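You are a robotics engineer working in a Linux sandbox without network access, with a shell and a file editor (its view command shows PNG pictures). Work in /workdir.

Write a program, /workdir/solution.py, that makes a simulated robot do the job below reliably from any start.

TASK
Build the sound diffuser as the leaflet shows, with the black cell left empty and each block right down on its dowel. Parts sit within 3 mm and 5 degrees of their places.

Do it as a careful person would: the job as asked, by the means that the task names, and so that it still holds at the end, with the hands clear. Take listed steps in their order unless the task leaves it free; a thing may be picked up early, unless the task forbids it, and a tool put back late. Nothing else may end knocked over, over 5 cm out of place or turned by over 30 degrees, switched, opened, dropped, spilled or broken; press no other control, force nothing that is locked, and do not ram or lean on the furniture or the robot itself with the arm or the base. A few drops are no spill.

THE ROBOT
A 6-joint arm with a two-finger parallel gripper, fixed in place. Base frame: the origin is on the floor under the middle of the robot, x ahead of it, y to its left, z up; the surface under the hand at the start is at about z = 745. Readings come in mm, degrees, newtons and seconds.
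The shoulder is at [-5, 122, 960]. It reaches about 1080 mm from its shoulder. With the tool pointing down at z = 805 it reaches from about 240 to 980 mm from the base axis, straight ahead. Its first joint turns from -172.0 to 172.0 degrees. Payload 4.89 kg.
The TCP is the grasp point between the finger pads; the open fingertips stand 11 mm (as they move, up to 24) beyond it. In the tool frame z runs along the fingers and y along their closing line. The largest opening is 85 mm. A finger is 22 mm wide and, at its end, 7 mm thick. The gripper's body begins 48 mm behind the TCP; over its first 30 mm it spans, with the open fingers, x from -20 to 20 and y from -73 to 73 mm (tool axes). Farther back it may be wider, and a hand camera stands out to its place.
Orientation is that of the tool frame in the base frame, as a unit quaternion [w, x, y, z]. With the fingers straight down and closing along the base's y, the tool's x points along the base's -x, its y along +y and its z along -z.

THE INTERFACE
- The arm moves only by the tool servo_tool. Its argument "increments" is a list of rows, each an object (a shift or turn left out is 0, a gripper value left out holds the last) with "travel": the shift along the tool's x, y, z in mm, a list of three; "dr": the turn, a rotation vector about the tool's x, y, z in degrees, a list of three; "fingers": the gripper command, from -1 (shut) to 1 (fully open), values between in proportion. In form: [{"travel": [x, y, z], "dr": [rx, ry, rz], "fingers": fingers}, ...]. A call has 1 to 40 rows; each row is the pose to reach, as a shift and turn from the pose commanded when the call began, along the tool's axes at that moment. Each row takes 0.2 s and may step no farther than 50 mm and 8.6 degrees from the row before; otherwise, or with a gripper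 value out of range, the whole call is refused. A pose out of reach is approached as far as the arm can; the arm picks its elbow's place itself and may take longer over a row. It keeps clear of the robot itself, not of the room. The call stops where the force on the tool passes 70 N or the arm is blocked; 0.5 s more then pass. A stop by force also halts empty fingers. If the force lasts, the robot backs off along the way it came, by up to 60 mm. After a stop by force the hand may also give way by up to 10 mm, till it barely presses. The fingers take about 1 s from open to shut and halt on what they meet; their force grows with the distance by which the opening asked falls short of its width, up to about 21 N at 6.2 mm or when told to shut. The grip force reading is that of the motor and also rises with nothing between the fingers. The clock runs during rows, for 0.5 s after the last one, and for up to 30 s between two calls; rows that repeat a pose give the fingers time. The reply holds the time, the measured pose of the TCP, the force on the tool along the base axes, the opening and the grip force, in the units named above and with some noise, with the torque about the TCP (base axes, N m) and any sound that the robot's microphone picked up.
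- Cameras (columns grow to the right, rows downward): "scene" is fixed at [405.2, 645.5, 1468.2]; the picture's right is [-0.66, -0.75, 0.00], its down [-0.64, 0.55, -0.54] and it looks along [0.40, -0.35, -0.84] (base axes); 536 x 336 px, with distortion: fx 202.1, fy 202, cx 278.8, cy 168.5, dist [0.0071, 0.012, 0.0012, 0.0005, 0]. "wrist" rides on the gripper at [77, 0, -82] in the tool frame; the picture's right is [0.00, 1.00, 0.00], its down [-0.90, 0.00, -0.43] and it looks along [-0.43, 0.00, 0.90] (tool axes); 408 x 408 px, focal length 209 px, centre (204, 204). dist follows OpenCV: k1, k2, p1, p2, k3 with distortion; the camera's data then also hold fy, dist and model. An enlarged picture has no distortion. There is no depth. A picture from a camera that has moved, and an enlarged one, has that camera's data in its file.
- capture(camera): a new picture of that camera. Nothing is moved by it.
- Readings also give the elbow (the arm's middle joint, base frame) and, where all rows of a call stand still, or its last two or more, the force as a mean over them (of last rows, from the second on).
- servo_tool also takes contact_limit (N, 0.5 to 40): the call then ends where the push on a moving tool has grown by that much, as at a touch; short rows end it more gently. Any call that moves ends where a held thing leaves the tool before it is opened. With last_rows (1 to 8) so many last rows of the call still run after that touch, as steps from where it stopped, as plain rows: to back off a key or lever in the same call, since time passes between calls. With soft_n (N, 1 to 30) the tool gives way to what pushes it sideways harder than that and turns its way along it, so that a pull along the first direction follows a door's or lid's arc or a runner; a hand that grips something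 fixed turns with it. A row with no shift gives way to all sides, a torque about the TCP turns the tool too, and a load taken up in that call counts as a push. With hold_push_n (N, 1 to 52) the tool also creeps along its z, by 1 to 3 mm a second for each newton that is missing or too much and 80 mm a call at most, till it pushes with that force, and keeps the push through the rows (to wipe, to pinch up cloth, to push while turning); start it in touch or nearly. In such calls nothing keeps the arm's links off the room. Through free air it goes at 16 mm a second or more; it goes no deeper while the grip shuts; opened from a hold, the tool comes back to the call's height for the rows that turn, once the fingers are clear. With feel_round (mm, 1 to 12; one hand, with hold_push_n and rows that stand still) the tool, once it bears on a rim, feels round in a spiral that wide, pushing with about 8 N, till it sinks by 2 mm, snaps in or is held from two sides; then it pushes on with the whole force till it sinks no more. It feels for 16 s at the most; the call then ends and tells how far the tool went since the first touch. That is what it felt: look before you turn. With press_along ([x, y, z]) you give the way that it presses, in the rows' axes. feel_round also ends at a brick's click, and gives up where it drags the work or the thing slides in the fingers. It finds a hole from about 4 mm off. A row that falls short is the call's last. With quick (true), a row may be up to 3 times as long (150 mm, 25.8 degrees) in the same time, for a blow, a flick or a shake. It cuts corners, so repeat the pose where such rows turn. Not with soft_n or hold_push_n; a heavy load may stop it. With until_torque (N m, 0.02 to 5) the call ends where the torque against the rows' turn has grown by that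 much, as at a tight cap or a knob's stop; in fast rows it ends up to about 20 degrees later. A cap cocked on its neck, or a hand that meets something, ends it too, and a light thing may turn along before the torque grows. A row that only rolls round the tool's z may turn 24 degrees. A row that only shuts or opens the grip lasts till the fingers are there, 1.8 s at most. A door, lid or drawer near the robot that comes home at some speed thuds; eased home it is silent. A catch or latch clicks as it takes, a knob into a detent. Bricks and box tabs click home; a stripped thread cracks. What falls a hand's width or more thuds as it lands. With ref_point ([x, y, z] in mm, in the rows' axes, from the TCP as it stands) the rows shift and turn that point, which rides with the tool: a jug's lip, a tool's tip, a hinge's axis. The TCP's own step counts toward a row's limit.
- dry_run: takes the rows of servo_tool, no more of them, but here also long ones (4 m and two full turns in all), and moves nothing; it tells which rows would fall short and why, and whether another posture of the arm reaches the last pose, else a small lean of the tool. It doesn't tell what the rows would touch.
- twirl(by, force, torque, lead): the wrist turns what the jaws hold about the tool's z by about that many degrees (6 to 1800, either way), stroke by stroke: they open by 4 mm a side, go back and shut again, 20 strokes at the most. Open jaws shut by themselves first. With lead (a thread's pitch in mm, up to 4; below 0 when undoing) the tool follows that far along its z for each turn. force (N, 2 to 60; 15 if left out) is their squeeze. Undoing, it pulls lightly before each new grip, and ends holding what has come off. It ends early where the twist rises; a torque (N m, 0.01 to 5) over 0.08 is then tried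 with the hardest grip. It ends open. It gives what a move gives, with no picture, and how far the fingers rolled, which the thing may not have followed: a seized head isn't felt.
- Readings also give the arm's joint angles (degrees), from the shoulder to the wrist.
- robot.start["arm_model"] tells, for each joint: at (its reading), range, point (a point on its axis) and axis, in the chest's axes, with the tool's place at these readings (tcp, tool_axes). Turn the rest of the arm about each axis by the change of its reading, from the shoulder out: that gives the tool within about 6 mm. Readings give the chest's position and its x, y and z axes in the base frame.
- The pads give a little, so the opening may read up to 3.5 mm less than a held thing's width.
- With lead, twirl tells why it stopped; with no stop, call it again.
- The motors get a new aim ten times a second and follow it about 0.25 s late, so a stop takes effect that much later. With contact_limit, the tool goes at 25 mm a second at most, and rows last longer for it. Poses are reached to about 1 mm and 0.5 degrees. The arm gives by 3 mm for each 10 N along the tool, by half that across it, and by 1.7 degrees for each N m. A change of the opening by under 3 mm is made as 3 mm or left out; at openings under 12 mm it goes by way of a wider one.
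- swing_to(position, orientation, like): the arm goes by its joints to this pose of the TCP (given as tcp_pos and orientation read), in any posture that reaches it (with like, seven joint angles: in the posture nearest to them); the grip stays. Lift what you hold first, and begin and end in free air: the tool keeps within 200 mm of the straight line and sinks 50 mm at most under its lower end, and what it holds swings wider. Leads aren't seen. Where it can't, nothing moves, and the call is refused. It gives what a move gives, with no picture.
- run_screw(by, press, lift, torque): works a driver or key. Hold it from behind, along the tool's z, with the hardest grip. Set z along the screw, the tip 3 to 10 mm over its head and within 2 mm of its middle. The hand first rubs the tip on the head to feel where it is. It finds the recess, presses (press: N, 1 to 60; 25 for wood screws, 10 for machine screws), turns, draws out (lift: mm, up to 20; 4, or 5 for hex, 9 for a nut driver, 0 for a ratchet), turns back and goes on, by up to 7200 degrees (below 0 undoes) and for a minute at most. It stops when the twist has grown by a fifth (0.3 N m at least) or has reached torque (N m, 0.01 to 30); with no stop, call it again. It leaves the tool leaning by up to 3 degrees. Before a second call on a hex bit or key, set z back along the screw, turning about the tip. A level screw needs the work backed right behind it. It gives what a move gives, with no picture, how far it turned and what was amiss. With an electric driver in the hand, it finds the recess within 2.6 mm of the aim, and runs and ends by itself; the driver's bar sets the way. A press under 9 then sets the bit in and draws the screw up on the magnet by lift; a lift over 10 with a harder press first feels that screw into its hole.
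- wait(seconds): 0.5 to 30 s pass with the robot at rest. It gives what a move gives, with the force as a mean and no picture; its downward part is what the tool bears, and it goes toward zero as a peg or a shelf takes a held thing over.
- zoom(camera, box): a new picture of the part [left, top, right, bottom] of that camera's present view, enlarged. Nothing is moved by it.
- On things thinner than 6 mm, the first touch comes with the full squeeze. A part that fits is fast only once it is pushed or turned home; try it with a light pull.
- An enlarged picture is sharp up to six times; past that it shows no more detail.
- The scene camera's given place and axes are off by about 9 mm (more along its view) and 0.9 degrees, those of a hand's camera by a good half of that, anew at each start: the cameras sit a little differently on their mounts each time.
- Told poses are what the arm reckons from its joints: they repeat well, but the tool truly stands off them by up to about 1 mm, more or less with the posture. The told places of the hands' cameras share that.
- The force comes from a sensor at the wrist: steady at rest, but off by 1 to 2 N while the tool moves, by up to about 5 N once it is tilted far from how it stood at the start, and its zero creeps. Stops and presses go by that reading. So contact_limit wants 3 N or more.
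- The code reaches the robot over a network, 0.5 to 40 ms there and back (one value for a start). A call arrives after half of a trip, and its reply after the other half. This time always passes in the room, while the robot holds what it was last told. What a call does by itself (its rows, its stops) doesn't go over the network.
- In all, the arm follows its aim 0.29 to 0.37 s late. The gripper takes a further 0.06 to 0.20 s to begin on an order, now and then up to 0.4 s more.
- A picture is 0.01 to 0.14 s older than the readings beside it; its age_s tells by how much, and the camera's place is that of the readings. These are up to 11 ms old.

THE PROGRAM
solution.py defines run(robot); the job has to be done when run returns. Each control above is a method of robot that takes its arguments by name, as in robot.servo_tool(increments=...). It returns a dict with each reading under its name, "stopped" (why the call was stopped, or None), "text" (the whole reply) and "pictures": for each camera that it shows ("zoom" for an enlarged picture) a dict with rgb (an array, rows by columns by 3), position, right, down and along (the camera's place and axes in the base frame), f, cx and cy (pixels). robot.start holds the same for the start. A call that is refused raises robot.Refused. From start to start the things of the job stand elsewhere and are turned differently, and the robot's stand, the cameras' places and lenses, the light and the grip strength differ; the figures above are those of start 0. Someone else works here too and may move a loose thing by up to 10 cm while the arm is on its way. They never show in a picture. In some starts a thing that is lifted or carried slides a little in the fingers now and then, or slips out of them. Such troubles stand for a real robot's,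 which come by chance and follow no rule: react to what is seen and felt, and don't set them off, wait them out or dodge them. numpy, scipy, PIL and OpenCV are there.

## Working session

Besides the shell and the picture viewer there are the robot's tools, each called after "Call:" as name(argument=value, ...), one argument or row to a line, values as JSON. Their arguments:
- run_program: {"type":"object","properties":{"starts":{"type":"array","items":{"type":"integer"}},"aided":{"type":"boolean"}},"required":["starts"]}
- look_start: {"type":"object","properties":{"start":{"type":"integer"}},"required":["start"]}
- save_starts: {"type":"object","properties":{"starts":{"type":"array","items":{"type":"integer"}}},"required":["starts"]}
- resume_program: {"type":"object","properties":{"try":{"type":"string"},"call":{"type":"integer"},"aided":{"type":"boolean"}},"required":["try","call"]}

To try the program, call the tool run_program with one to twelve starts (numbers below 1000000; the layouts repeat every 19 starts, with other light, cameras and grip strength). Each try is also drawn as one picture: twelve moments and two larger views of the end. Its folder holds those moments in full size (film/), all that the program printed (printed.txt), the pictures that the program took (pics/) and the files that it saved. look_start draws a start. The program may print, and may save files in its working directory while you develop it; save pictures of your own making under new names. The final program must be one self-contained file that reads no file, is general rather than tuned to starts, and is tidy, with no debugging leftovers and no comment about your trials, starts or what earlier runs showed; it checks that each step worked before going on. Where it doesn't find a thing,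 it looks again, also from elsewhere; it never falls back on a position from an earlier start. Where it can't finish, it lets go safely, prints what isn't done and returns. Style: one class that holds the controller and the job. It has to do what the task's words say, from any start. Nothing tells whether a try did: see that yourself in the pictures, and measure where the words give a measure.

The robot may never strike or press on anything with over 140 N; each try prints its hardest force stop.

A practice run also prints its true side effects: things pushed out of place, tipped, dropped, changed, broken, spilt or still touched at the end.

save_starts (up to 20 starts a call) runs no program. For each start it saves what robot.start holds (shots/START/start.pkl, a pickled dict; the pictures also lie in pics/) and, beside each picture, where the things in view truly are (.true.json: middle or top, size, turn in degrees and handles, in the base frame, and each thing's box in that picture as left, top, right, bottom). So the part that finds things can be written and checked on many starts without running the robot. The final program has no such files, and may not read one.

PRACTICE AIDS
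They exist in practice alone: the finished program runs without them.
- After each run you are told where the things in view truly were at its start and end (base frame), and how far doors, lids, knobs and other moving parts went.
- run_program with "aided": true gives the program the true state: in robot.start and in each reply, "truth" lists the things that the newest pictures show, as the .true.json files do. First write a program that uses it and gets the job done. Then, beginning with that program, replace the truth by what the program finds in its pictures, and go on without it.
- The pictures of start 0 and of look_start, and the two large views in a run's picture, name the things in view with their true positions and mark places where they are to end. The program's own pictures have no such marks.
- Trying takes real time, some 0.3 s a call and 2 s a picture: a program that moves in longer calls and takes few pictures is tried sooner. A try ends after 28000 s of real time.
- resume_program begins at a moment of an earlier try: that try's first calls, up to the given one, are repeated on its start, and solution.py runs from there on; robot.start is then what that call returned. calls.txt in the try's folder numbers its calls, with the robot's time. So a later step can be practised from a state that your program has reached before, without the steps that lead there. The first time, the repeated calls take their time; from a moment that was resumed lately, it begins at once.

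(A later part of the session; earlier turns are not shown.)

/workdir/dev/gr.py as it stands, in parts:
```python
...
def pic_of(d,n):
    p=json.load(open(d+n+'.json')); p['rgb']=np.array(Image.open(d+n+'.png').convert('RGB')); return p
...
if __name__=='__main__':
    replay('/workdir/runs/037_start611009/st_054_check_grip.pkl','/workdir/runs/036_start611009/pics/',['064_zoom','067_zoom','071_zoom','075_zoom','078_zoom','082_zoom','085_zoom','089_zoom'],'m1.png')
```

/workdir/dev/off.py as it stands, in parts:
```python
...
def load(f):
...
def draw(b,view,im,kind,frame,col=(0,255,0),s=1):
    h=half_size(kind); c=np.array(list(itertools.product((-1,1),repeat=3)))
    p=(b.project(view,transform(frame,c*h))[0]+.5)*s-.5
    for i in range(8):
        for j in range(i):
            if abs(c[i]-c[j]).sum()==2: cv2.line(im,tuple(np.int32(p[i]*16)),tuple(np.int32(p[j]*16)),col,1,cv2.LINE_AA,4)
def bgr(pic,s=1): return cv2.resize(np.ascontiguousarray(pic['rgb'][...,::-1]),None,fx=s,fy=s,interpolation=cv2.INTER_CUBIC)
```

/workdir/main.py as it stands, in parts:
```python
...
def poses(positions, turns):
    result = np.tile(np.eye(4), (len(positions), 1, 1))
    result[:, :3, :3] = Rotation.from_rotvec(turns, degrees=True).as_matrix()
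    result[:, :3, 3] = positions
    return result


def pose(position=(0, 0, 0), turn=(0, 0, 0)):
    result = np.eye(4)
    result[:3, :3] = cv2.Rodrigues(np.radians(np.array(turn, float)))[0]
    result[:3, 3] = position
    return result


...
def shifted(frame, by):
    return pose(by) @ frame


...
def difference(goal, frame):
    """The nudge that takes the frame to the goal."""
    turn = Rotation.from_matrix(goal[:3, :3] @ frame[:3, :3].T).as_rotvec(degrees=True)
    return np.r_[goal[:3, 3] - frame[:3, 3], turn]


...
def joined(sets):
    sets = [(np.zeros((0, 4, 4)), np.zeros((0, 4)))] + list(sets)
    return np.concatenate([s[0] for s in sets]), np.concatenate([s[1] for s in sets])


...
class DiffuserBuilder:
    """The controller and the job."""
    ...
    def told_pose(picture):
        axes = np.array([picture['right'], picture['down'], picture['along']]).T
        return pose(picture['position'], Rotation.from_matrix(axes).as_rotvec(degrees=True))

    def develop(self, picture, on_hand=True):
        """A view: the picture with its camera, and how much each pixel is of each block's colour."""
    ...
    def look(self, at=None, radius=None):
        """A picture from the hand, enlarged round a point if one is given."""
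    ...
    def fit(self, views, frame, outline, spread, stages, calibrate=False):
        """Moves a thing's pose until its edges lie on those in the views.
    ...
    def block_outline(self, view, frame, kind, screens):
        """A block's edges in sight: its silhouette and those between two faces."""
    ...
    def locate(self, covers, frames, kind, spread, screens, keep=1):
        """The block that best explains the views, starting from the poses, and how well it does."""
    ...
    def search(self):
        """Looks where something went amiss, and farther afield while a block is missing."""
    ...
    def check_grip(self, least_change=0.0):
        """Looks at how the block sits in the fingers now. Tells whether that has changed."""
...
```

View /workdir/dev/m1.png

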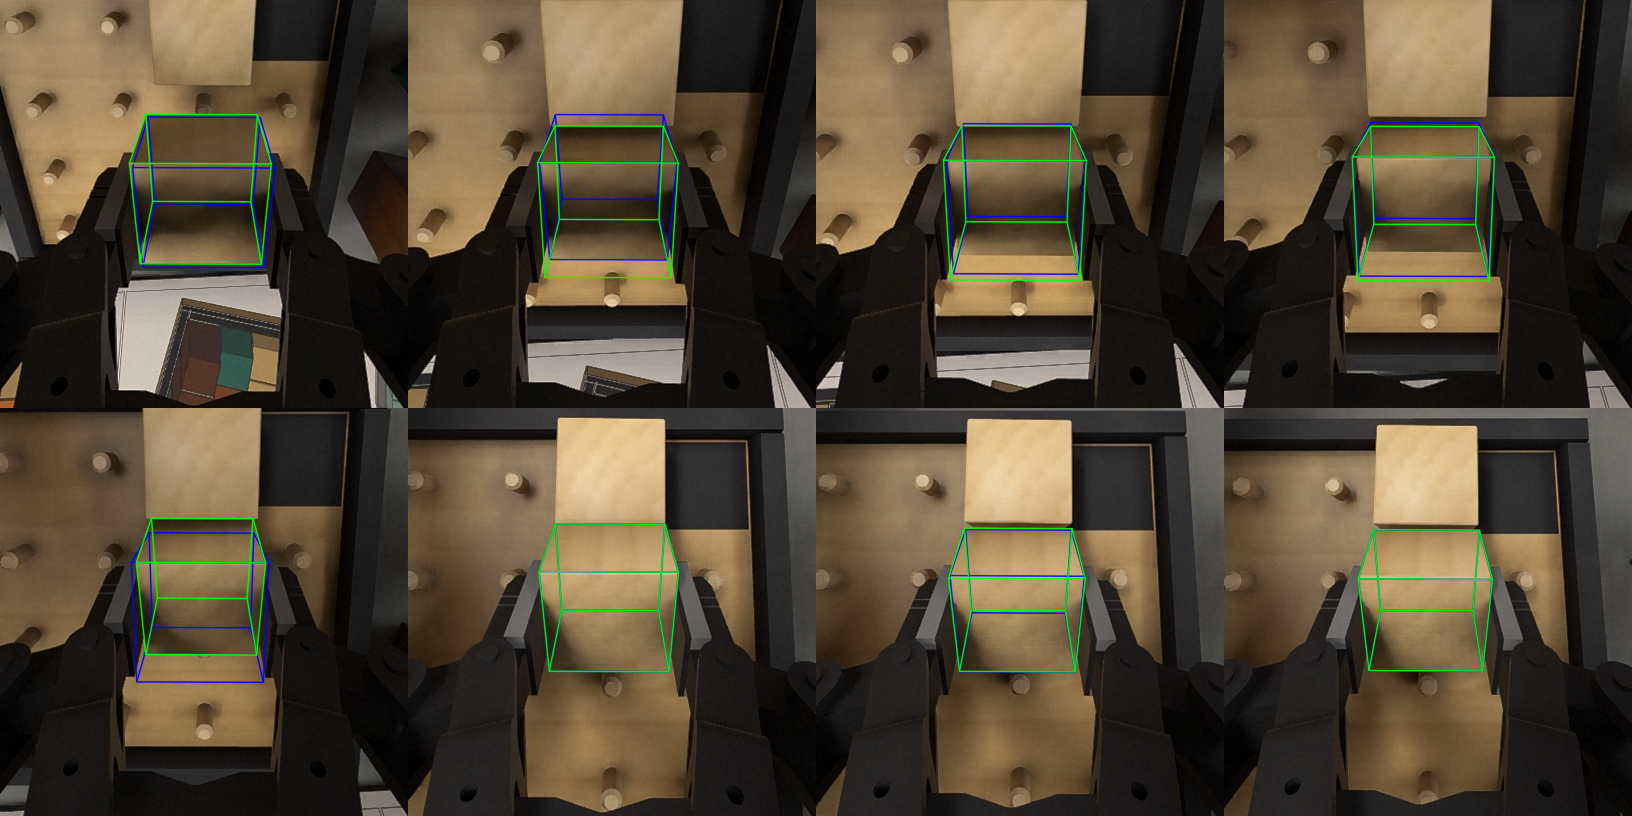

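```bash
cd /workdir/dev && ls ../runs | cut -c1-3 | uniq -c | tr '\n' ' '; echo; ls ../runs/*/st_*check_grip.pkl | wc -l; cat > gs.py <<'EOF'
import glob,re,numpy as np
rows=[]
for f in sorted(glob.glob('/workdir/runs/0[1-9]*/log.txt')):
    for l in open(f):
        m=re.search(r'\[ *(\d+) .*check_grip \((.*?)\) -> (\w+) change \[(.*?)\] true (\w+) d=\[(.*?)\] dyaw=(\S+) tilt=(\S+) \[(.*?)\]',l)
        if m: rows.append((f.split('/')[3],int(m[1]),m[2],m[3],np.array(m[4].split(),float),m[5],np.array(m[6].split(),float),m[8],m[9]))
print(len(rows))
e=np.array([np.linalg.norm(r[6]) for r in rows]); print(np.percentile(e,[50,90,97,99]))
np.set_printoptions(suppress=True,precision=1,linewidth=200)
for r in rows:
    if np.linalg.norm(r[6])>2.5: print(*r)
print('big true changes')
for r in rows:
    if np.linalg.norm(r[6])<=2.5 and np.linalg.norm(r[4][[0,2,4]])>3.5: print(*r)
EOF
python3 gs.py | cut -c1-190
```

```text
      1 002       1 003       2 004       1 005       1 006       1 007       1 008       6 009      12 010       4 011       6 012       4 013      10 014       1 015       1 016       9 017       1 018       1 019       8 020       1 021       1 022      10 023       9 024      10 025       4 026       1 027       4 028       4 029      10 035      10 036       2 037 
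1414
1276
[0.91350912 1.66421139 2.13653314 3.32082799]
014_start107 164 2.00 True [-0.6 -0.1 -2.7  0.  -2.6 -0.1] long [-0.8  0.  -2.5] 2 seen 0.79 col 0.65 edg 0.98 spill 0.03
014_start107 167 2.00 True [-0.9 -0.1 -0.6  0.1 -4.1  0. ] long [ 0.3  0.4 -3.1] 0 seen 0.80 col 0.67 edg 0.98 spill 0.02
017_start116 50  True [ 2.3 -0.1 -5.   0.  -1.9 -0. ] short [ 3.  -0.2 -5.2] 0 seen 1.00 col 0.98 edg 0.84 spill 0.00
017_start116 53 2.00 True [-3.3 -0.5  0.7 -0.  -6.1 -0. ] short [-0.8 -0.1 -4.5] 2 seen 0.91 col 1.00 edg 0.95 spill 0.00
017_start116 70  True [  2.9  -0.3  16.6   0.  -12.6  -0. ] short [ 2.7  0.1 -2.7] 2 seen 1.00 col 0.99 edg 0.77 spill 0.05
019_start118 77 2.00 True [ 1.1  0.1 -3.6 -0.3 -5.7 -0.1] longest [-0.4 -0.4 -9.7] 1 seen 0.78 col 1.00 edg 0.95 spill 0.08
028_start114 222  True [ 2.7  0.  -5.  -0.1 10.5  0.1] short [ 3.1 -0.9  0.3] 90 seen 1.00 col 1.00 edg 0.89 spill 0.13
028_start114 225 2.00 False [0. 0. 0. 0. 0. 0.] short [ 3.  -0.8 -0.9] 79 seen 0.84 col 0.95 edg 0.83 spill 0.06
028_start114 228 2.00 False [0. 0. 0. 0. 0. 0.] short [ 3.3 -0.4 -0.7] 79 seen 0.86 col 0.94 edg 0.69 spill 0.00
028_start114 231 2.00 False [0. 0. 0. 0. 0. 0.] short [ 3.3 -0.4 -1.4] 80 seen 0.87 col 0.74 edg 0.73 spill 0.08
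028_start114 234 2.00 False [0. 0. 0. 0. 0. 0.] short [ 3.2 -0.  -0.7] 80 seen 0.84 col 0.96 edg 0.79 spill 0.11
028_start114 237 2.00 False [0. 0. 0. 0. 0. 0.] short [ 3.2 -0.6 -1.1] 79 seen 0.85 col 0.97 edg 0.86 spill 0.10
028_start114 240 2.00 False [0. 0. 0. 0. 0. 0.] short [ 2.6 -0.1 -0.8] 79 seen 0.86 col 0.97 edg 0.72 spill 0.01
028_start114 243 2.00 False [0. 0. 0. 0. 0. 0.] short [ 2.9 -0.4 -1.1] 79 seen 0.85 col 0.95 edg 0.87 spill 0.11
028_start114 246 2.00 True [-0.2  0.2 -3.2  0.  -4.  -0.1] short [ 2.7 -0.2 -3.9] 80 seen 0.86 col 0.97 edg 0.70 spill 0.06
028_start114 249 2.00 True [ 5.7  0.  -0.3  0.  -0.1 -0. ] short [-2.5  0.1 -3.5] 83 seen 0.91 col 0.95 edg 0.76 spill 0.07
028_start114 252 2.00 True [-6.6  0.   4.4 -0.1  4.1  0. ] short [ 4.2 -0.8  0.9] 84 seen 1.00 col 0.92 edg 0.81 spill 0.05
028_start114 255 2.00 True [ 1.4  0.  -1.5 -0.   0.7 -0.1] short [ 2.8 -0.3 -0.7] 80 seen 1.00 col 1.00 edg 0.72 spill 0.08
028_start114 259  True [-0.2  0.2 -0.3 -0.  -0.1  0.1] short [ 2.4 -0.8 -1.2] 79 seen 1.00 col 1.00 edg 0.85 spill 0.04
028_start114 261 2.00 False [0. 0. 0. 0. 0. 0.] short [ 2.3 -1.3 -1.8] 79 seen 1.00 col 1.00 edg 0.87 spill 0.01
028_start315006 277  True [-0.5  0.2  2.1 -0.   1.4  0.1] medium [-0.2 -2.   1.5] 90 seen 1.00 col 0.89 edg 0.98 spill 0.00
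035_start5030 244 2.00 True [ 2.6  0.3  2.6  0.1 -1.4  0. ] long [ 2.3 -0.7 -2.9] 0 seen 0.44 col 0.96 edg 0.97 spill 0.19
037_start611009 231  True [ 2.7  0.  -4.9  0.1 -1.3 -0. ] longest [ 3.6 -0.  -5.1] 1 seen 1.00 col 0.98 edg 0.87 spill 0.00
037_start611009 234 2.00 True [3.7 0.  0.8 0.2 4.2 0.1] longest [ 6.8  0.  -3.9] 2 seen 0.83 col 1.00 edg 0.78 spill 0.02
big true changes
011_start10 312  True [-0.3 -0.4  4.  -0.   0.6 -0. ] long [ 0.5 -0.4 -0.1] 0 seen 1.00 col 0.69 edg 0.93 spill 0.04
011_start14 219 2.00 True [-0.3 -0.   3.   0.  -2.5 -0. ] medium [-1.3 -0.4 -0.2] 1 seen 0.58 col 0.89 edg 0.99 spill 0.11
011_start14 455  True [-0.6  0.1  3.1  0.  -1.8  0.1] long [-1.3  0.2  0.2] 2 seen 1.00 col 0.91 edg 0.99 spill 0.10
012_start15 82  True [-0.  -0.4 11.1  0.  -2.1 -0.1] short [-0.3  0.3  0.2] 1 seen 1.00 col 1.00 edg 0.97 spill 0.30
012_start15 113 2.00 True [-0.8  0.2  3.1  0.  -3.5 -0. ] medium [-0.1 -1.2  1.2] 0 seen 0.52 col 0.96 edg 1.00 spill 0.00
012_start16 243  True [ 0.1 -0.1  6.4 -0.   0.7  0.1] medium [ 0.1  0.1 -0.4] 2 seen 1.00 col 0.98 edg 0.97 spill 0.01
012_start2 184  True [  0.4  -0.    3.7  -0.  -10.3  -0.1] long [-0.7 -0.  -0.3] 100 seen 1.00 col 0.90 edg 1.00 spill 0.05
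013_start7 141  True [-0.4  0.4  3.7  0.   0.1  0.1] short [ 0.4 -1.2  0.9] 0 seen 1.00 col 1.00 edg 0.95 spill 0.19
013_start7 172 2.00 True [-0.1  0.   5.8  0.  -0.6  0.1] medium [ 0.8 -0.1  0.6] 0 seen 0.85 col 0.92 edg 0.94 spill 0.00
013_start9 194  True [-0.  -0.2 13.1  0.3  0.4 -0.1] long [-1.1  0.3 -0.1] 1 seen 1.00 col 0.89 edg 0.99 spill 0.03
014_start101 134  True [-0.6  0.4  3.8 -0.  -0.1  0.1] medium [0.1 0.4 0.4] 0 seen 1.00 col 1.00 edg 0.97 spill 0.00
014_start101 207 2.00 True [-0.2  0.2  3.9 -0.  -0.5  0. ] long [-0.1  0.1 -0.5] 0 seen 0.82 col 1.00 edg 0.89 spill 0.25
014_start103 75 2.00 True [ 0.8 -0.1  4.3 -0.  -3.1 -0. ] short [ 0.8  1.5 -0.1] 0 seen 0.69 col 0.98 edg 1.00 spill 0.00
014_start103 212  True [-0.6  0.2  4.4  0.  -0.  -0. ] long [-0.4  0.8  0.6] 0 seen 1.00 col 0.85 edg 0.97 spill 0.02
014_start104 120  True [-0.1 -0.7  4.  -0.  -0.5 -0. ] medium [-0.7 -0.6  0.3] 1 seen 1.00 col 1.00 edg 0.98 spill 0.17
014_start104 183  True [-0.2 -0.2  5.8 -0.1 -0.   0.1] long [-0.2 -0.3 -0.2] 0 seen 1.00 col 0.98 edg 0.98 spill 0.13
014_start106 64  True [-0.2  0.1  3.9 -0.1 -0.1  0.1] short [-0.9  0.7 -0.3] 1 seen 1.00 col 1.00 edg 0.97 spill 0.19
014_start107 113  True [-0.1  0.3  5.5 -0.  -0.7  0.1] medium [-0.1  0.3 -0.1] 0 seen 1.00 col 0.98 edg 0.96 spill 0.00
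014_start107 170 2.00 True [ 0.8  0.1  3.5 -0.   3.8  0.1] long [-0.5  0.2  0.5] 4 seen 1.00 col 0.95 edg 0.96 spill 0.11
015_start106 64  True [ 0.  -0.1  3.8 -0.1  0.4  0. ] short [-0.8  0.3 -0.8] 1 seen 1.00 col 1.00 edg 0.98 spill 0.17
015_start106 92  True [-0.1 -0.5  5.   0.   0.2 -0.1] medium [ 0.1  1.  -0.9] 0 seen 1.00 col 0.88 edg 0.99 spill 0.00
017_start111 251  True [-15.5  -0.3   7.7   0.   -1.8  -0. ] long [-0.4  0.3 -0.3] 0 seen 1.00 col 1.00 edg 0.89 spill 0.13
017_start116 56 2.00 True [ 0.7 -0.1  4.6 -0.1  8.   0.1] short [ 0.1 -0.6 -0.3] 8 seen 1.00 col 1.00 edg 0.98 spill 0.00
017_start116 73 2.00 True [-2.5 -0.2  2.4 -0.1 13.5  0.1] short [ 0.7 -0.2  0.1] 14 seen 1.00 col 1.00 edg 0.98 spill 0.00
017_start116 245  True [ 0.5 -0.6  5.7 -0.2  0.3 -0. ] longest [ 0.6  0.2 -0. ] 0 seen 1.00 col 0.99 edg 0.99 spill 0.00
019_start118 48  True [ 0.8  0.   2.1 -0.   3.3  0. ] long [ 0.1 -1.6 -0.3] 0 seen 1.00 col 0.97 edg 1.00 spill 0.00
019_start118 80 2.00 True [-1.5 -0.1  8.6  0.2  5.5  0.1] longest [-0.7  0.1 -1.4] 5 seen 1.00 col 1.00 edg 0.97 spill 0.08
020_start118 121  True [-0.5 -0.1 18.1  0.1  7.2  0. ] medium [-1.1  0.4 -0.5] 7 seen 1.00 col 1.00 edg 0.93 spill 0.12
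020_start126 36  True [-0.2 -0.3 11.1  0.  -2.3 -0.1] short [-0.7  0.3  0.8] 2 seen 1.00 col 0.99 edg 0.91 spill 0.14
020_start126 79  True [ 0.2 -0.2 11.2  0.   1.5 -0.1] short [-0.1 -0.4 -0.7] 1 seen 1.00 col 1.00 edg 0.98 spill 0.19
020_start126 256  True [ 0.2 -0.1  6.6  0.   0.2  0. ] longest [ 0.3 -0.4  0.4] 0 seen 1.00 col 0.94 edg 1.00 spill 0.04
026_start777001 54  True [-1.  -0.6  7.4  0.1 -0.5 -0.1] short [ 0.1 -1.  -1. ] 1 seen 1.00 col 1.00 edg 0.93 spill 0.00
026_start900017 36  True [-0.6  0.1  4.5  0.   0.2 -0. ] short [ 0.1 -0.2 -0.2] 1 seen 1.00 col 1.00 edg 0.95 spill 0.00
026_start900017 138  True [-0.5 -0.2  5.2  0.1  0.1 -0.1] medium [ 0.7 -0.   0.6] 1 seen 1.00 col 0.97 edg 0.94 spill 0.00
026_start900017 184 2.00 True [ 2.7  0.   1.9  0.  -4.1 -0. ] medium [ 0.2  0.3 -0.2] 3 seen 1.00 col 0.94 edg 1.00 spill 0.00
026_start900017 237  True [-0.5 -0.2  5.7  0.1  0.3 -0. ] long [ 1.   0.6 -0.3] 1 seen 1.00 col 0.86 edg 0.88 spill 0.15
026_start900017 279  True [-0.8 -0.4  4.1 -0.   0.4 -0.1] longest [ 0.4  0.2 -0.5] 0 seen 1.00 col 1.00 edg 0.87 spill 0.21
028_start111 241  True [ 0.   0.1  6.   0.1 -0.6  0. ] medium [-0.2  0.6 -0. ] 0 seen 1.00 col 1.00 edg 0.96 spill 0.15
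028_start111 299  True [1.2 0.3 1.9 0.1 3.3 0. ] medium [-1.7 -1.4  0.7] 1 seen 1.00 col 1.00 edg 0.93 spill 0.09
028_start111 412 2.00 True [ 0.3  0.2  5.5  0.1 -0.2  0. ] longest [-0.1  0.6 -0.5] 0 seen 0.80 col 0.91 edg 0.99 spill 0.00
028_start114 101  True [-2.1 -0.1  3.2  0.2  6.   0.4] short [ 0.8 -1.3 -0.2] 90 seen 1.00 col 0.95 edg 0.96 spill 0.06
028_start114 128  True [ 3.5 -0.3 -5.5 -0.1 -9.9  0.1] short [-1.3  0.1  0.2] 90 seen 1.00 col 1.00 edg 0.71 spill 0.00
028_start114 131 2.00 True [ 1.2  0.1 -0.1 -0.  -5.4 -0. ] short [0.  0.7 0.1] 80 seen 1.00 col 1.00 edg 0.73 spill 0.00
028_start8 509  True [-1.7  0.2  2.   0.1 -2.9 -0. ] longest [-0.1  0.1  0.3] 3 seen 1.00 col 1.00 edg 0.92 spill 0.00
029_start108 154  True [-0.2  0.3  2.7 -0.   3.5  0. ] short [-0.2  1.2  0.6] 90 seen 1.00 col 0.99 edg 0.98 spill 0.02
029_start108 218  True [ 2.3  0.1  4.   0.1 11.1 -0.1] short [ 0.2 -0.3  0. ] 12 seen 1.00 col 1.00 edg 0.99 spill 0.12
035_start5030 183 2.00 True [-0.2 -0.2  5.1  0.  -1.1 -0. ] medium [ 0.5 -1.4 -0.2] 0 seen 1.00 col 1.00 edg 0.96 spill 0.00
035_start5030 247 2.00 True [-2.6 -0.3  2.5 -0.   1.9 -0. ] long [ 0.2 -0.2  0.2] 1 seen 0.80 col 0.96 edg 0.95 spill 0.12
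035_start5059 104  True [ 0.2  0.3 -0.3  0.1  5.3 -0. ] short [-0.5 -0.1  0.3] 86 seen 1.00 col 1.00 edg 0.97 spill 0.03
035_start5059 191  True [-0.9  0.3  1.1 -0.1 -3.3  0.1] short [-0.7 -0.7 -0.5] 93 seen 1.00 col 1.00 edg 0.99 spill 0.18
035_start5076 244  True [-0.9 -0.   4.2 -0.  -0.4  0.1] medium [-0.5 -0.6 -0.9] 5 seen 1.00 col 0.98 edg 0.99 spill 0.00
035_start5091 50  True [-0.2  0.2 16.1  0.1 -0.9 -0. ] short [-0.5 -0.1  0.4] 1 seen 1.00 col 1.00 edg 0.94 spill 0.00
037_start611005 234  True [-0.5 -0.3  5.5  0.1  0.2 -0.1] longest [-0.2 -0.5 -0.3] 0 seen 1.00 col 0.96 edg 0.98 spill 0.00
037_start611009 110  True [ 0.5 -1.   5.5 -0.1 -0.3 -0.1] medium [0.7 1.2 0.2] 0 seen 1.00 col 0.89 edg 0.77 spill 0.00
037_start611009 237 2.00 True [-6.1 -0.7  3.7 -0.3 -2.9 -0.1] longest [ 1.   0.7 -0.1] 2 seen 1.00 col 0.97 edg 0.99 spill 0.01
```

```bash
cd /workdir/dev && cat > gv.py <<'EOF'
from off import *
def true_pose(b,truth,est):
    t=min(truth,key=lambda t:np.linalg.norm((t.pose-est)[:3,3])); return t
def run1(f):
    b,pic,truth,d=load(f); view=b.develop(pic); b.look=lambda *a:view
    ms=[]; loc=M.DiffuserBuilder.locate
    def l(*a,**k):
        m=loc(b,*a,**k); ms.append(m); return m
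    b.locate=l; g0=b.held.grip.copy(); b.check_grip(); t=true_pose(b,truth,b.tool@g0)
    tp=np.linalg.inv(b.tool)@t.pose
    print(f.split('runs/')[1],'true',(tp-g0)[:3,3],t.tilt,' | '.join('%s sc %.2f col %.2f edg %.2f sp %.2f'%(difference(np.linalg.inv(view.tool)@m.pose,g0)[[0,2,4]],m.score,m.colour,m.edges,m.spill) for m in ms))
    im=bgr(pic); draw(b,view,im,b.held.kind,ms[0].pose,(255,0,0)); draw(b,view,im,b.held.kind,ms[-1].pose); return im,bgr(pic)
if __name__=='__main__':
    L=[('037_start611009',231),('037_start611009',234),('017_start116',50),('017_start116',70),('019_start118',77),('014_start107',164),('014_start107',167),('035_start5030',244)]
    R=[run1(f'/workdir/runs/{r}/st_{n:03d}_check_grip.pkl') for r,n in L]
    cv2.imwrite('m1.png',np.vstack([np.hstack([r[k] for r in R[i:i+4]]) for i in (0,4) for k in (1,0)]))
    print(load(f'/workdir/runs/{L[0][0]}/st_231_check_grip.pkl')[2][0].raw)
EOF
OMP_NUM_THREADS=1 python3 gv.py
```

```text
037_start611009/st_231_check_grip.pkl true [-0.91  0.01  0.19] 1 [ 2.67 -4.93 -1.27] sc 1.60 col 0.98 edg 0.87 sp 0.00 | [ 2.73 -4.95 -1.27] sc 1.60 col 0.98 edg 0.87 sp 0.00
037_start611009/st_234_check_grip.pkl true [-3.27  0.08  4.51] 2 [3.67 0.75 4.16] sc 1.67 col 1.00 edg 0.94 sp 0.03 | [ -0.44  -0.97 -10.31] sc 1.63 col 1.00 edg 0.78 sp 0.02
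017_start116/st_050_check_grip.pkl true [-0.66 -0.56  0.17] 0 [ 2.3  -5.03 -1.9 ] sc 1.05 col 0.98 edg 0.84 sp 0.00 | [ 2.35 -5.09 -1.89] sc 1.05 col 0.98 edg 0.84 sp 0.00
017_start116/st_070_check_grip.pkl true [ 0.16 -0.57 19.36] 2 [-2.58  0.95 -4.57] sc 0.14 col 0.85 edg 0.55 sp 0.05 | [  2.87  16.64 -12.6 ] sc 1.05 col 0.99 edg 0.77 sp 0.05
019_start118/st_077_check_grip.pkl true [ 0.77 -0.28  6.09] 1 [ 1.07 -3.58 -5.69] sc 1.58 col 0.95 edg 0.87 sp 0.00 | [ 0.88  4.9  -0.08] sc 1.78 col 1.00 edg 0.95 sp 0.08
014_start107/st_164_check_grip.pkl true [-1.01 -0.65 -0.15] 2 [-0.57 -2.67 -2.59] sc 0.87 col 0.79 edg 0.83 sp 0.04 | [ 0.34 -0.59  0.23] sc 0.87 col 0.66 edg 0.98 sp 0.04
014_start107/st_167_check_grip.pkl true [-0.34 -0.15  2.54] 0 [-0.87 -0.55 -4.14] sc 1.18 col 0.89 edg 0.80 sp 0.06 | [0.77 2.19 2.31] sc 0.93 col 0.67 edg 0.98 sp 0.02
035_start5030/st_244_check_grip.pkl true [ 0.51 -0.8   5.57] 0 [ 2.61  2.63 -1.39] sc 1.10 col 0.96 edg 0.94 sp 0.04 | [-1.03  5.21 -3.25] sc 1.09 col 0.96 edg 0.97 sp 0.19
{'name': 'short diffuser block', 'centre': [819.0, 281.0, 775.0], 'size': [40.0, 40.0, 30.0], 'yaw': -90.0, 'tilt': 0, 'foot_top_z': [760.0, 790.0]}
```

View /workdir/dev/m1.png

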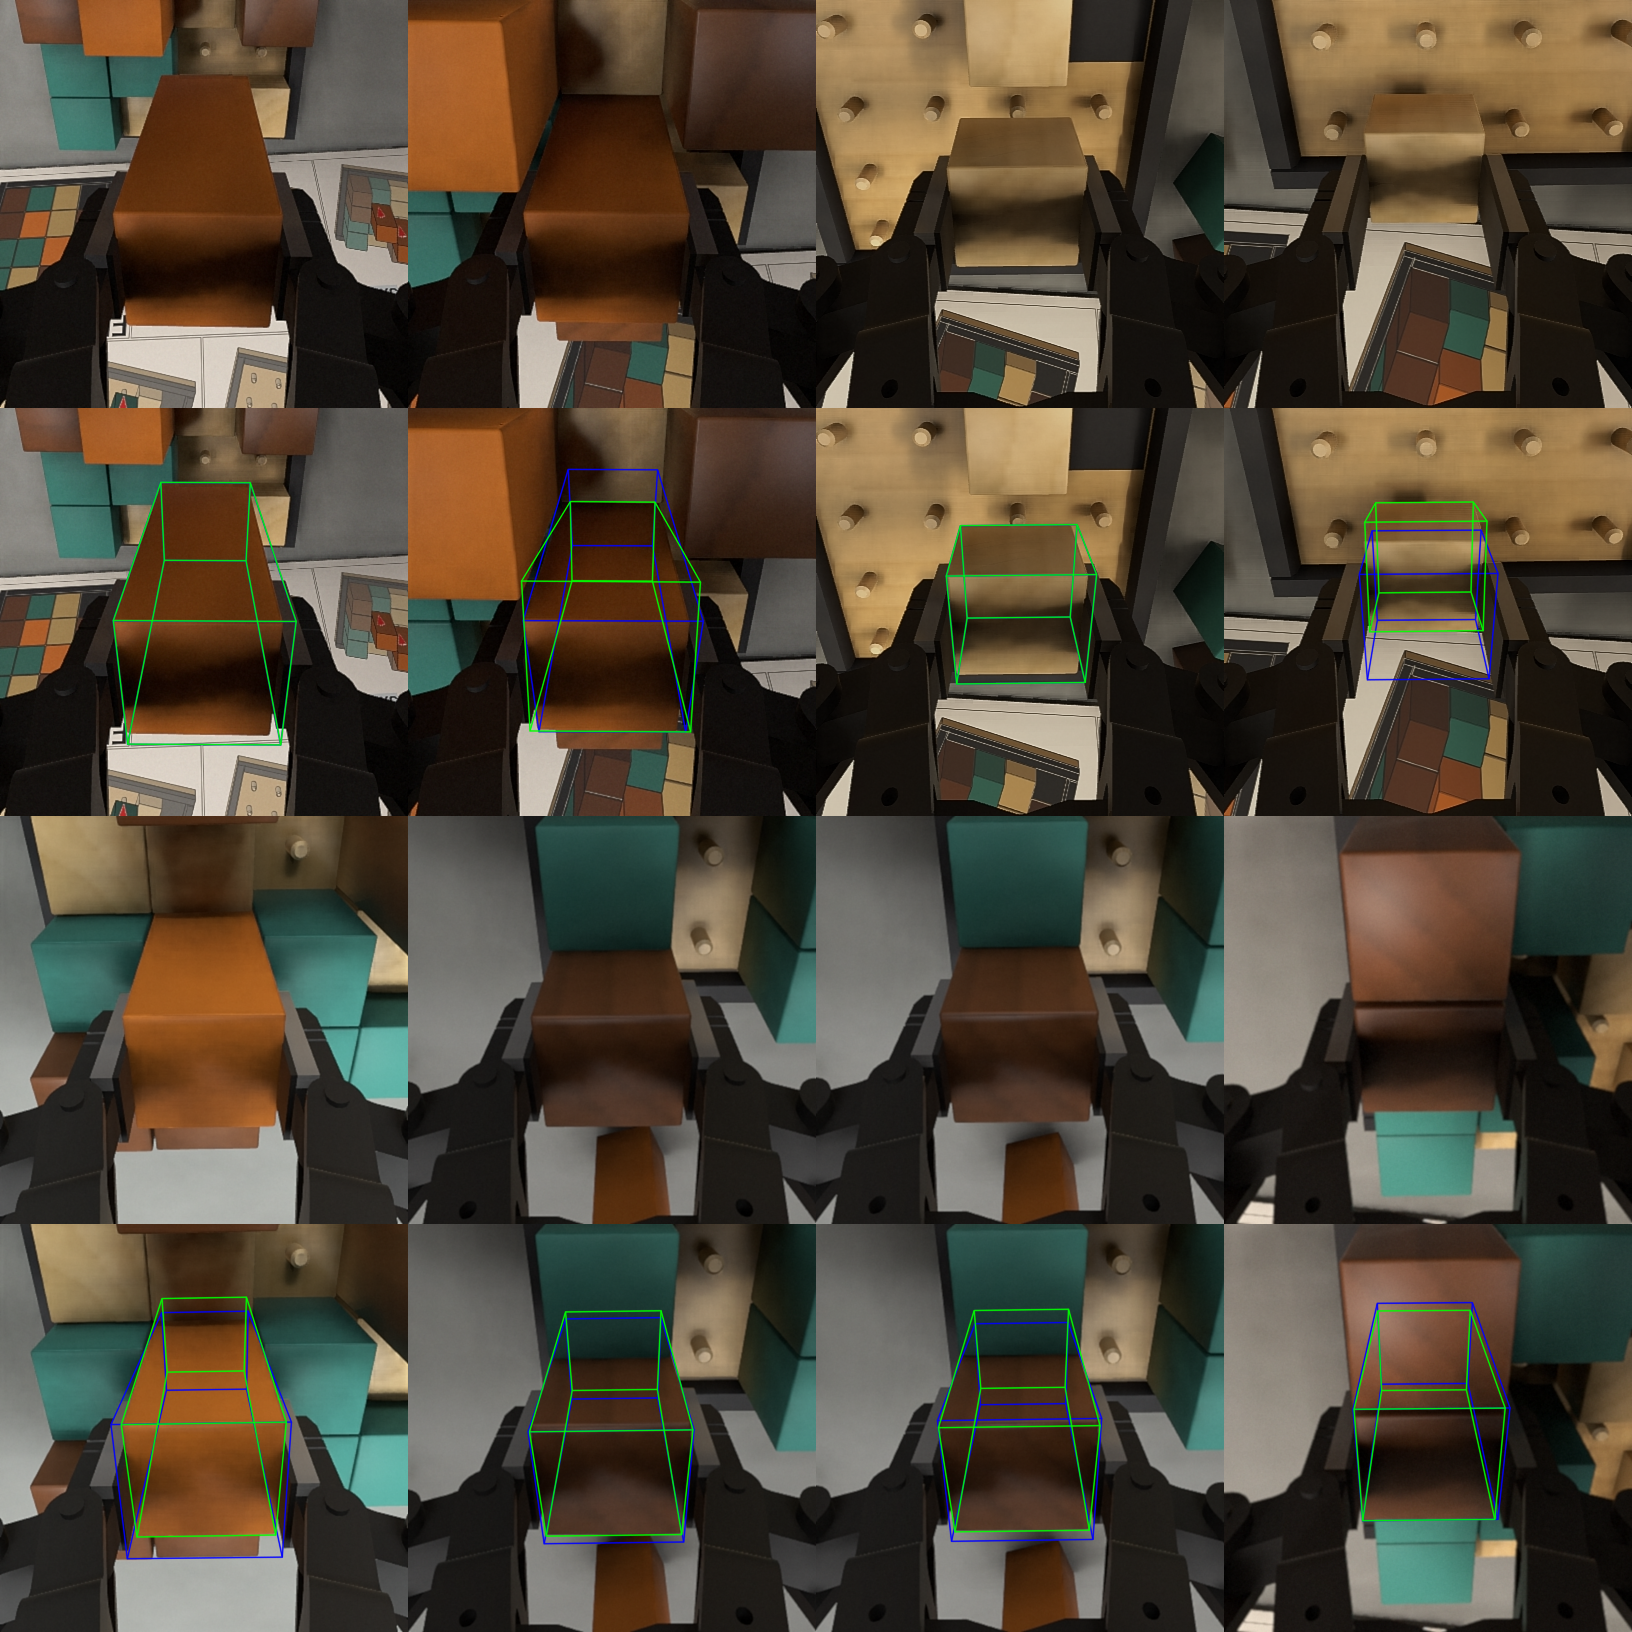

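```bash
cd /workdir/dev && cat > ge.py <<'EOF'
"""ge.py: variants of check_grip on logged pictures"""
from off import *
from gr import pic_of
from multiprocessing import Pool
import re,importlib
import gvar
def samples():
    hard,rest=[],[]
    for f in sorted(glob.glob('/workdir/runs/0[1-9]*/log.txt')):
        if '028_start114' in f: continue
        for l in open(f):
            m=re.search(r'\[ *(\d+) .*check_grip \((.*?)\) -> (\w+) change \[(.*?)\] true (\w+) d=\[(.*?)\]',l)
            if not m: continue
            p=f.replace('log.txt','st_%03d_check_grip.pkl'%int(m[1]))
            if not glob.glob(p): continue
            ch,d=np.array(m[4].split(),float),np.array(m[6].split(),float)
            (hard if np.linalg.norm(d)>2 or np.linalg.norm(ch[[0,2,4]])>2.5 or m[2] else rest).append(p)
    return hard,rest
def one(f):
    if isinstance(f,tuple):
        b,_,_,_=load('/workdir/runs/037_start611009/st_054_check_grip.pkl'); pic=pic_of(*f); b.loose=[]
        b.tool=b.told_pose(pic)@np.linalg.inv(b.mount); true=(b.tool@shifted(b.held.grip,(0.8,-1,0.6)))[:3,3]; tilt=np.degrees(np.arccos(-b.tool[2,2])); f=f[1]
    else:
        b,pic,truth,d=load(f); est=b.tool@b.held.grip
        t=min(truth,key=lambda t:np.linalg.norm((t.pose-est)[:3,3])); true=t.pose[:3,3]; tilt=t.tilt; f=f.split('runs/')[1]
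    view=b.develop(pic); b.look=lambda *a:view; g0=b.held.grip.copy(); out=[]
    for v in VARS:
        b.held.grip=g0.copy(); b.dice=np.random.default_rng(SEED); getattr(gvar,v)(b)
        e=b.tool@b.held.grip
        out.append(np.r_[(true-e[:3,3])@b.tool[:3,:3],abs(np.degrees(np.arccos(np.clip(e[2,2],-1,1)))-tilt)])
    return f,np.array(out)
if __name__=='__main__':
    VARS=sys.argv[3:]; SEED=int(sys.argv[2]); hard,rest=samples(); n=int(sys.argv[1])
    fs=[('/workdir/runs/036_start611009/pics/',k+'_zoom') for k in ('064','067','071','075','078')]+hard+(rest[::n] if n else [])
    R=Pool(2).map(one,fs,4); E=np.array([r[1] for r in R]); print(len(hard),len(fs))
    for i,v in enumerate(VARS):
        d=np.hypot(E[:,i,0],E[:,i,2]); print(v,'xz p50 %.2f p90 %.2f p99 %.2f'%tuple(np.percentile(d,[50,90,99])),'n>2.2:',(d>2.2).sum(),'tilt>2.5:',(E[:,i,3]>2.5).sum(),'tilt mean %.2f'%E[:,i,3].mean())
    for f,e in R:
        if (np.hypot(e[:,0],e[:,2])>2.2).any() or (e[:,3]>2.5).any(): print(f.replace('_check_grip.pkl',''),*[np.round(x[[0,2,3]],1) for x in e])
EOF
cat > gvar.py <<'EOF'
from off import *
def old(b): return M.DiffuserBuilder.check_grip(b)
GRID=np.array([(x, 0, z, 0, turn, 0) for x in range(-8, 9) for z in range(-3, 23) for turn in np.arange(-12, 13, 1.5)])
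def gen(self,sp_same,sp_slid,recentre=False):
    load=self.held; view=self.look(); view.fingers=joined([])
    cover=self.cover(view)
    same=self.locate([cover],(view.tool@load.grip)[None],load.kind,sp_same,joined([]),8)
    grip=load.grip
    if recentre: grip=shifted(grip,(np.linalg.inv(view.tool)@same.pose-grip)[:3,3]*(0,1,0))
    slid=self.locate([cover],view.tool@poses(*np.hsplit(GRID,2))@grip,load.kind,sp_slid,joined([]),8)
    match = slid if slid.edges > same.edges + 0.1 and slid.score > same.score else same
    if match.edges>0.4: load.grip=np.linalg.inv(view.tool)@match.pose
def ywide(b): gen(b,(1.5,0.7,1.5,0.2,1.5,0.2),(1.5,0.7,1.5,0.2,1.5,0.2))
def small(b): gen(b,(0.7,0.7,0.7,0.2,0.7,0.2),(1.5,0.7,1.5,0.2,1.5,0.2),True)
EOF
time OMP_NUM_THREADS=1 python3 ge.py 8 0 old ywide small
```

```text
328 464
old xz p50 0.75 p90 1.56 p99 3.97 n>2.2: 11 tilt>2.5: 11 tilt mean 0.93
ywide xz p50 0.73 p90 1.52 p99 2.39 n>2.2: 10 tilt>2.5: 11 tilt mean 0.92
small xz p50 0.74 p90 1.57 p99 4.79 n>2.2: 13 tilt>2.5: 8 tilt mean 0.88
071_zoom [-2.8  2.5  1.9] [ 0.2 -0.3  0.1] [ 0.3 -0.4  0.2]
010_start11/st_058 [ 2.  -0.9  5.9] [ 2.1 -0.9  5.7] [ 2.4 -1.3  5.4]
011_start10/st_263 [-0.5  1.3  0.5] [-0.5  0.7  0.5] [-0.9  2.8  2.2]
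011_start14/st_383 [  0.7   0.8 178.7] [  0.7   0.7 178.8] [  0.8   0.4 178.1]
012_start15/st_113 [ 0.  -0.4  2.8] [ 0.3 -0.6  3. ] [ 0.2 -0.5  0.4]
014_start103/st_075 [-1.5  0.   3.2] [-0.9 -0.5  3.8] [-0.5 -0.5  0.6]
014_start103/st_212 [ 0.4 -0.6  0.1] [ 0.4 -0.6  0.1] [-0.2  5.4  2.3]
017_start111/st_251 [0.6 0.3 0.3] [-0.8  0.5  4.8] [-0.5  0.4  3.9]
017_start112/st_199 [ 0.7 -2.2  0.2] [ 0.7 -2.1  0.2] [ 0.6 -2.1  0.2]
017_start115/st_098 [-0.1 -0.3  2.9] [-0.1 -0.2  2.9] [-0.  -0.3  2.9]
017_start116/st_053 [2.5 3.5 6.5] [2.7 3.3 6.7] [-0.6  5.6  0.4]
017_start116/st_070 [-3.   3.1 10.7] [-0.4  0.3  4.3] [-0.3  0.1  4.3]
017_start116/st_259 [-2.4  0.1  1.6] [-0.6 -0.3  0.4] [-1.  -1.3  0.9]
019_start118/st_048 [-1.2 -0.9  3.3] [-0.1 -0.6  1. ] [-0.5  1.2  0.3]
020_start118/st_064 [-0.1  2.4  1.2] [-0.   2.4  1.3] [0.1 2.2 1.3]
020_start126/st_036 [ 0.7 -0.8  0.2] [-4.8 10.2  2.8] [ 0.6 -0.6  0.2]
020_start129/st_182 [1.7 1.3 0.7] [1.6 1.7 0.4] [1.6 1.6 0.2]
028_start111/st_412 [0.5 0.5 0.3] [0.5 0.5 0.3] [0.3 2.8 1.5]
028_start315006/st_277 [ 0.2 -2.7  1.4] [-0.1 -2.3  1.8] [-0.1 -0.3  0.2]
028_start315006/st_279 [ 0.1 -2.1  1.8] [-0.3 -2.6  0.7] [-0.2 -2.8  0.8]
029_start114/st_242 [ 2.1 -0.9  0.3] [ 2.  -0.9  0.3] [ 1.7 -0.7  0. ]
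035_start5030/st_244 [0.5 1.1 2.5] [1.5 0.3 3. ] [-0.4  4.4  1.8]
035_start5059/st_191 [0.8 0.1 0.7] [0.7 0.2 0.6] [0.5 0.9 2.6]
035_start5076/st_244 [1.  0.3 3.9] [1.  0.7 3.1] [0.9 1.  3.4]
037_start611009/st_110 [-4.   2.7  6.2] [-0.6 -0.3  0.1] [-5.   3.6  8. ]
037_start611009/st_231 [-3.7  5.2  0.4] [-0.7  0.1  0.5] [-0.7  0.2  0.5]
037_start611009/st_234 [-7.2  4.   2.3] [-7.3  5.6  0.1] [-4.5  4.7  0.7]
037_start611009/st_237 [-1.2  0.5  0.9] [-0.7 -0.3  0.7] [-6.2  3.4  0.9]
real	1m37.506s
user	3m10.592s
sys	0m1.125s
```

```bash
cd /workdir/dev && python3 - <<'EOF'
s=open('ge.py').read()
s=s.replace("""    view=b.develop(pic); b.look""","""    view=b.develop(pic); b.held.first=first if first is not None else b.held.grip.copy(); b.look""")
s=s.replace("""def one(f):
""","""def one(f):
    first=None
    if not isinstance(f,tuple):
        al=sorted(glob.glob(f.rsplit('/',1)[0]+'/st_*')); al=al[:al.index(f)+1]
        k=max(i for i,p in enumerate(al) if 'approach' in p); first=load(next(p for p in al[k:] if 'check_grip' in p))[0].held.grip
""")
open('ge.py','w').write(s)
EOF
cat >> gvar.py <<'EOF'
G2=poses(*np.hsplit(np.array([(x, 0, z, 0, turn, 0) for x in range(-8, 9) for z in range(-1, 23) for turn in np.arange(-12, 13, 1.5)]),2))
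G3=poses(*np.hsplit(np.array([(x, 0, z, 0, 0, 0) for x in np.arange(-2,2.1,0.5) for z in np.arange(-1, 23,0.5)]),2))
def best(self,up=0.05,rot=0.01,side=0.01,sp=(1.0,0.7,1.0,0.2,1.0,0.2),w=1.0):
    load=self.held; view=self.look(); view.fingers=joined([]); cover=self.cover(view)
    def merit(m):
        d=difference(np.linalg.inv(view.tool)@m.pose,load.first)
        return m.score+w*m.edges-up*max(0,-d[2]-1)-rot*abs(d[4])-side*abs(d[0])
    ms=[self.locate([cover],view.tool@fr,load.kind,sp,joined([]),8) for fr in (load.grip[None],G3@load.first,G2@load.first)]
    match=max(ms,key=merit)
    if match.edges>0.4: load.grip=np.linalg.inv(view.tool)@match.pose
def b1(b): best(b)
def b2(b): best(b,sp=(1.5,0.7,1.5,0.2,1.5,0.2))
EOF
time OMP_NUM_THREADS=1 python3 ge.py 8 0 b1 b2
```

```text
multiprocessing.pool.RemoteTraceback: 
"""
Traceback (most recent call last):
  File "/workdir/dev/ge.py", line 23, in one
    k=max(i for i,p in enumerate(al) if 'approach' in p); first=load(next(p for p in al[k:] if 'check_grip' in p))[0].held.grip
ValueError: max() iterable argument is empty
"""

The above exception was the direct cause of the following exception:

Traceback (most recent call last):
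  File "/workdir/dev/ge.py", line 39, in <module>
    R=Pool(2).map(one,fs,4); E=np.array([r[1] for r in R]); print(len(hard),len(fs))
ValueError: max() iterable argument is empty

real	1m13.377s
user	2m23.155s
sys	0m1.078s
```

```bash
cd /workdir/dev && sed -i "s/k=max(i for i,p in enumerate(al) if 'approach' in p)/k=max([i for i,p in enumerate(al) if 'approach' in p]+[0])/" ge.py && time OMP_NUM_THREADS=1 python3 ge.py 8 0 b1 b2
```

```text
328 464
b1 xz p50 0.76 p90 1.60 p99 3.27 n>2.2: 12 tilt>2.5: 17 tilt mean 1.12
b2 xz p50 0.74 p90 1.51 p99 2.49 n>2.2: 10 tilt>2.5: 14 tilt mean 1.06
010_start11/st_058 [ 2.3 -1.4  4.9] [ 2.  -1.   5.8]
011_start14/st_309 [ 2.5  2.1 15.5] [1.9 0.4 0.7]
011_start14/st_383 [  0.5   1.7 176.6] [  0.7   0.7 178.8]
011_start14/st_579 [-0.2  0.8  0.2] [2.6 1.7 8.5]
012_start2/st_184 [ 1.4 -0.8  2.6] [ 1.  -0.2  1.4]
013_start9/st_109 [ 0.7  0.6 15.4] [ 0.9  0.6 15.7]
013_start9/st_112 [ 0.   1.4 15.6] [-0.1  1.4 15.6]
015_start106/st_225 [ 2.8  3.2 14.4] [ 4.   2.7 15.5]
017_start111/st_251 [-1.4  0.7  6.7] [-0.4  0.3  3.7]
017_start112/st_199 [ 0.7 -2.2  0.2] [ 0.7 -2.2  0.2]
017_start115/st_098 [ 0.1 -0.5  3. ] [-0.1 -0.2  2.9]
017_start116/st_259 [-2.5 -3.7  4.5] [-1.8 -3.   3.2]
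019_start118/st_009 [-0.   0.7  0.3] [-0.8 -0.5  2.8]
020_start118/st_064 [0.  2.3 1.1] [-0.1  2.4  1.2]
020_start119/st_286 [ 6.2  1.  11.9] [ 0.7 -0.   0.4]
020_start126/st_293 [ 4.8  0.9 10.8] [ 0.9 -0.6  0.6]
020_start129/st_182 [1.7 1.5 0.2] [1.6 1.7 0.4]
022_start128/st_153 [ 1.2 -0.6  0.9] [ 5.   1.  10.7]
026_start777001/st_123 [ 2.2 -1.   1.4] [ 0.9 -0.1  0.4]
028_start315006/st_279 [-0.1 -2.9  0.7] [-0.3 -2.6  0.7]
029_start108/st_154 [-0.3 -1.1  2.6] [0.1 0.1 1. ]
029_start114/st_219 [ 0.3  0.5 14. ] [ 0.4 -0.7  0.4]
029_start114/st_222 [-0.4  1.5 13.9] [ 0.5  1.  14.9]
029_start114/st_242 [ 1.4 -0.4  0.2] [ 2.  -0.9  0.3]
035_start5030/st_133 [ 0.  -0.   2.5] [ 0.1 -0.1  1.8]
035_start5030/st_244 [-1.8  2.7  1.3] [1.5 0.4 3. ]
035_start5076/st_244 [1.  0.3 3.9] [1.  0.7 3.1]
real	1m21.416s
user	2m38.784s
sys	0m1.640s
```

```bash
cd /workdir/dev && cat > gc.py_ <<'EOF'
EOF
rm gc.py_; cat > gcand.py <<'EOF'
"""candidates and their features, for choosing a rule"""
from ge import *
from gvar import G2,G3
def cands(f):
    first=None
    if isinstance(f,tuple):
        b,_,_,_=load('/workdir/runs/037_start611009/st_054_check_grip.pkl'); pic=pic_of(*f); b.loose=[]
        b.tool=b.told_pose(pic)@np.linalg.inv(b.mount); true=(b.tool@shifted(b.held.grip,(0.8,-1,0.6)))[:3,3]; tilt=np.degrees(np.arccos(-b.tool[2,2])); f=f[1]; first=b.held.grip
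    else:
        al=sorted(glob.glob(f.rsplit('/',1)[0]+'/st_*')); al=al[:al.index(f)+1]
        k=max([i for i,p in enumerate(al) if 'approach' in p]+[0]); first=load(next(p for p in al[k:] if 'check_grip' in p))[0].held.grip
        b,pic,truth,d=load(f); est=b.tool@b.held.grip
        t=min(truth,key=lambda t:np.linalg.norm((t.pose-est)[:3,3])); true=t.pose[:3,3]; tilt=t.tilt; f=f.split('runs/')[1]
    view=b.develop(pic); view.fingers=joined([]); cover=b.cover(view); out={}; L=b.held
    for name,fr,sp in (('s07',L.grip[None],0.7),('s15',L.grip[None],1.5),('z07',G3@first,0.7),('z15',G3@first,1.5),('g10',G2@first,1.0),('g15',G2@first,1.5)):
        m=b.locate([cover],view.tool@fr,L.kind,(sp,0.7,sp,0.2,sp,0.2),joined([]),8); e=m.pose; g=np.linalg.inv(view.tool)@e
        _,share=b.fit([view],e,lambda v,at:b.block_outline(v,at,L.kind,joined([])),[1e-3]*6,[(1,lambda v:v.rgb)])
        out[name]=dict(score=m.score,edges=m.edges,colour=m.colour,spill=m.spill,seen=m.seen,share=share,df=difference(g,first),dl=difference(g,L.grip),
            err=np.r_[(true-e[:3,3])@b.tool[:3,:3],abs(np.degrees(np.arccos(np.clip(e[2,2],-1,1)))-tilt)])
    return f,out
if __name__=='__main__':
    hard,rest=samples()
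    fs=[('/workdir/runs/036_start611009/pics/',k+'_zoom') for k in ('064','067','071','075','078')]+hard+rest[::2]
    pickle.dump(Pool(2).map(cands,fs,4),open('gcand.pkl','wb'))
EOF
time OMP_NUM_THREADS=1 python3 gcand.py
```

```text
real	2m35.231s
user	5m4.028s
sys	0m2.102s
```

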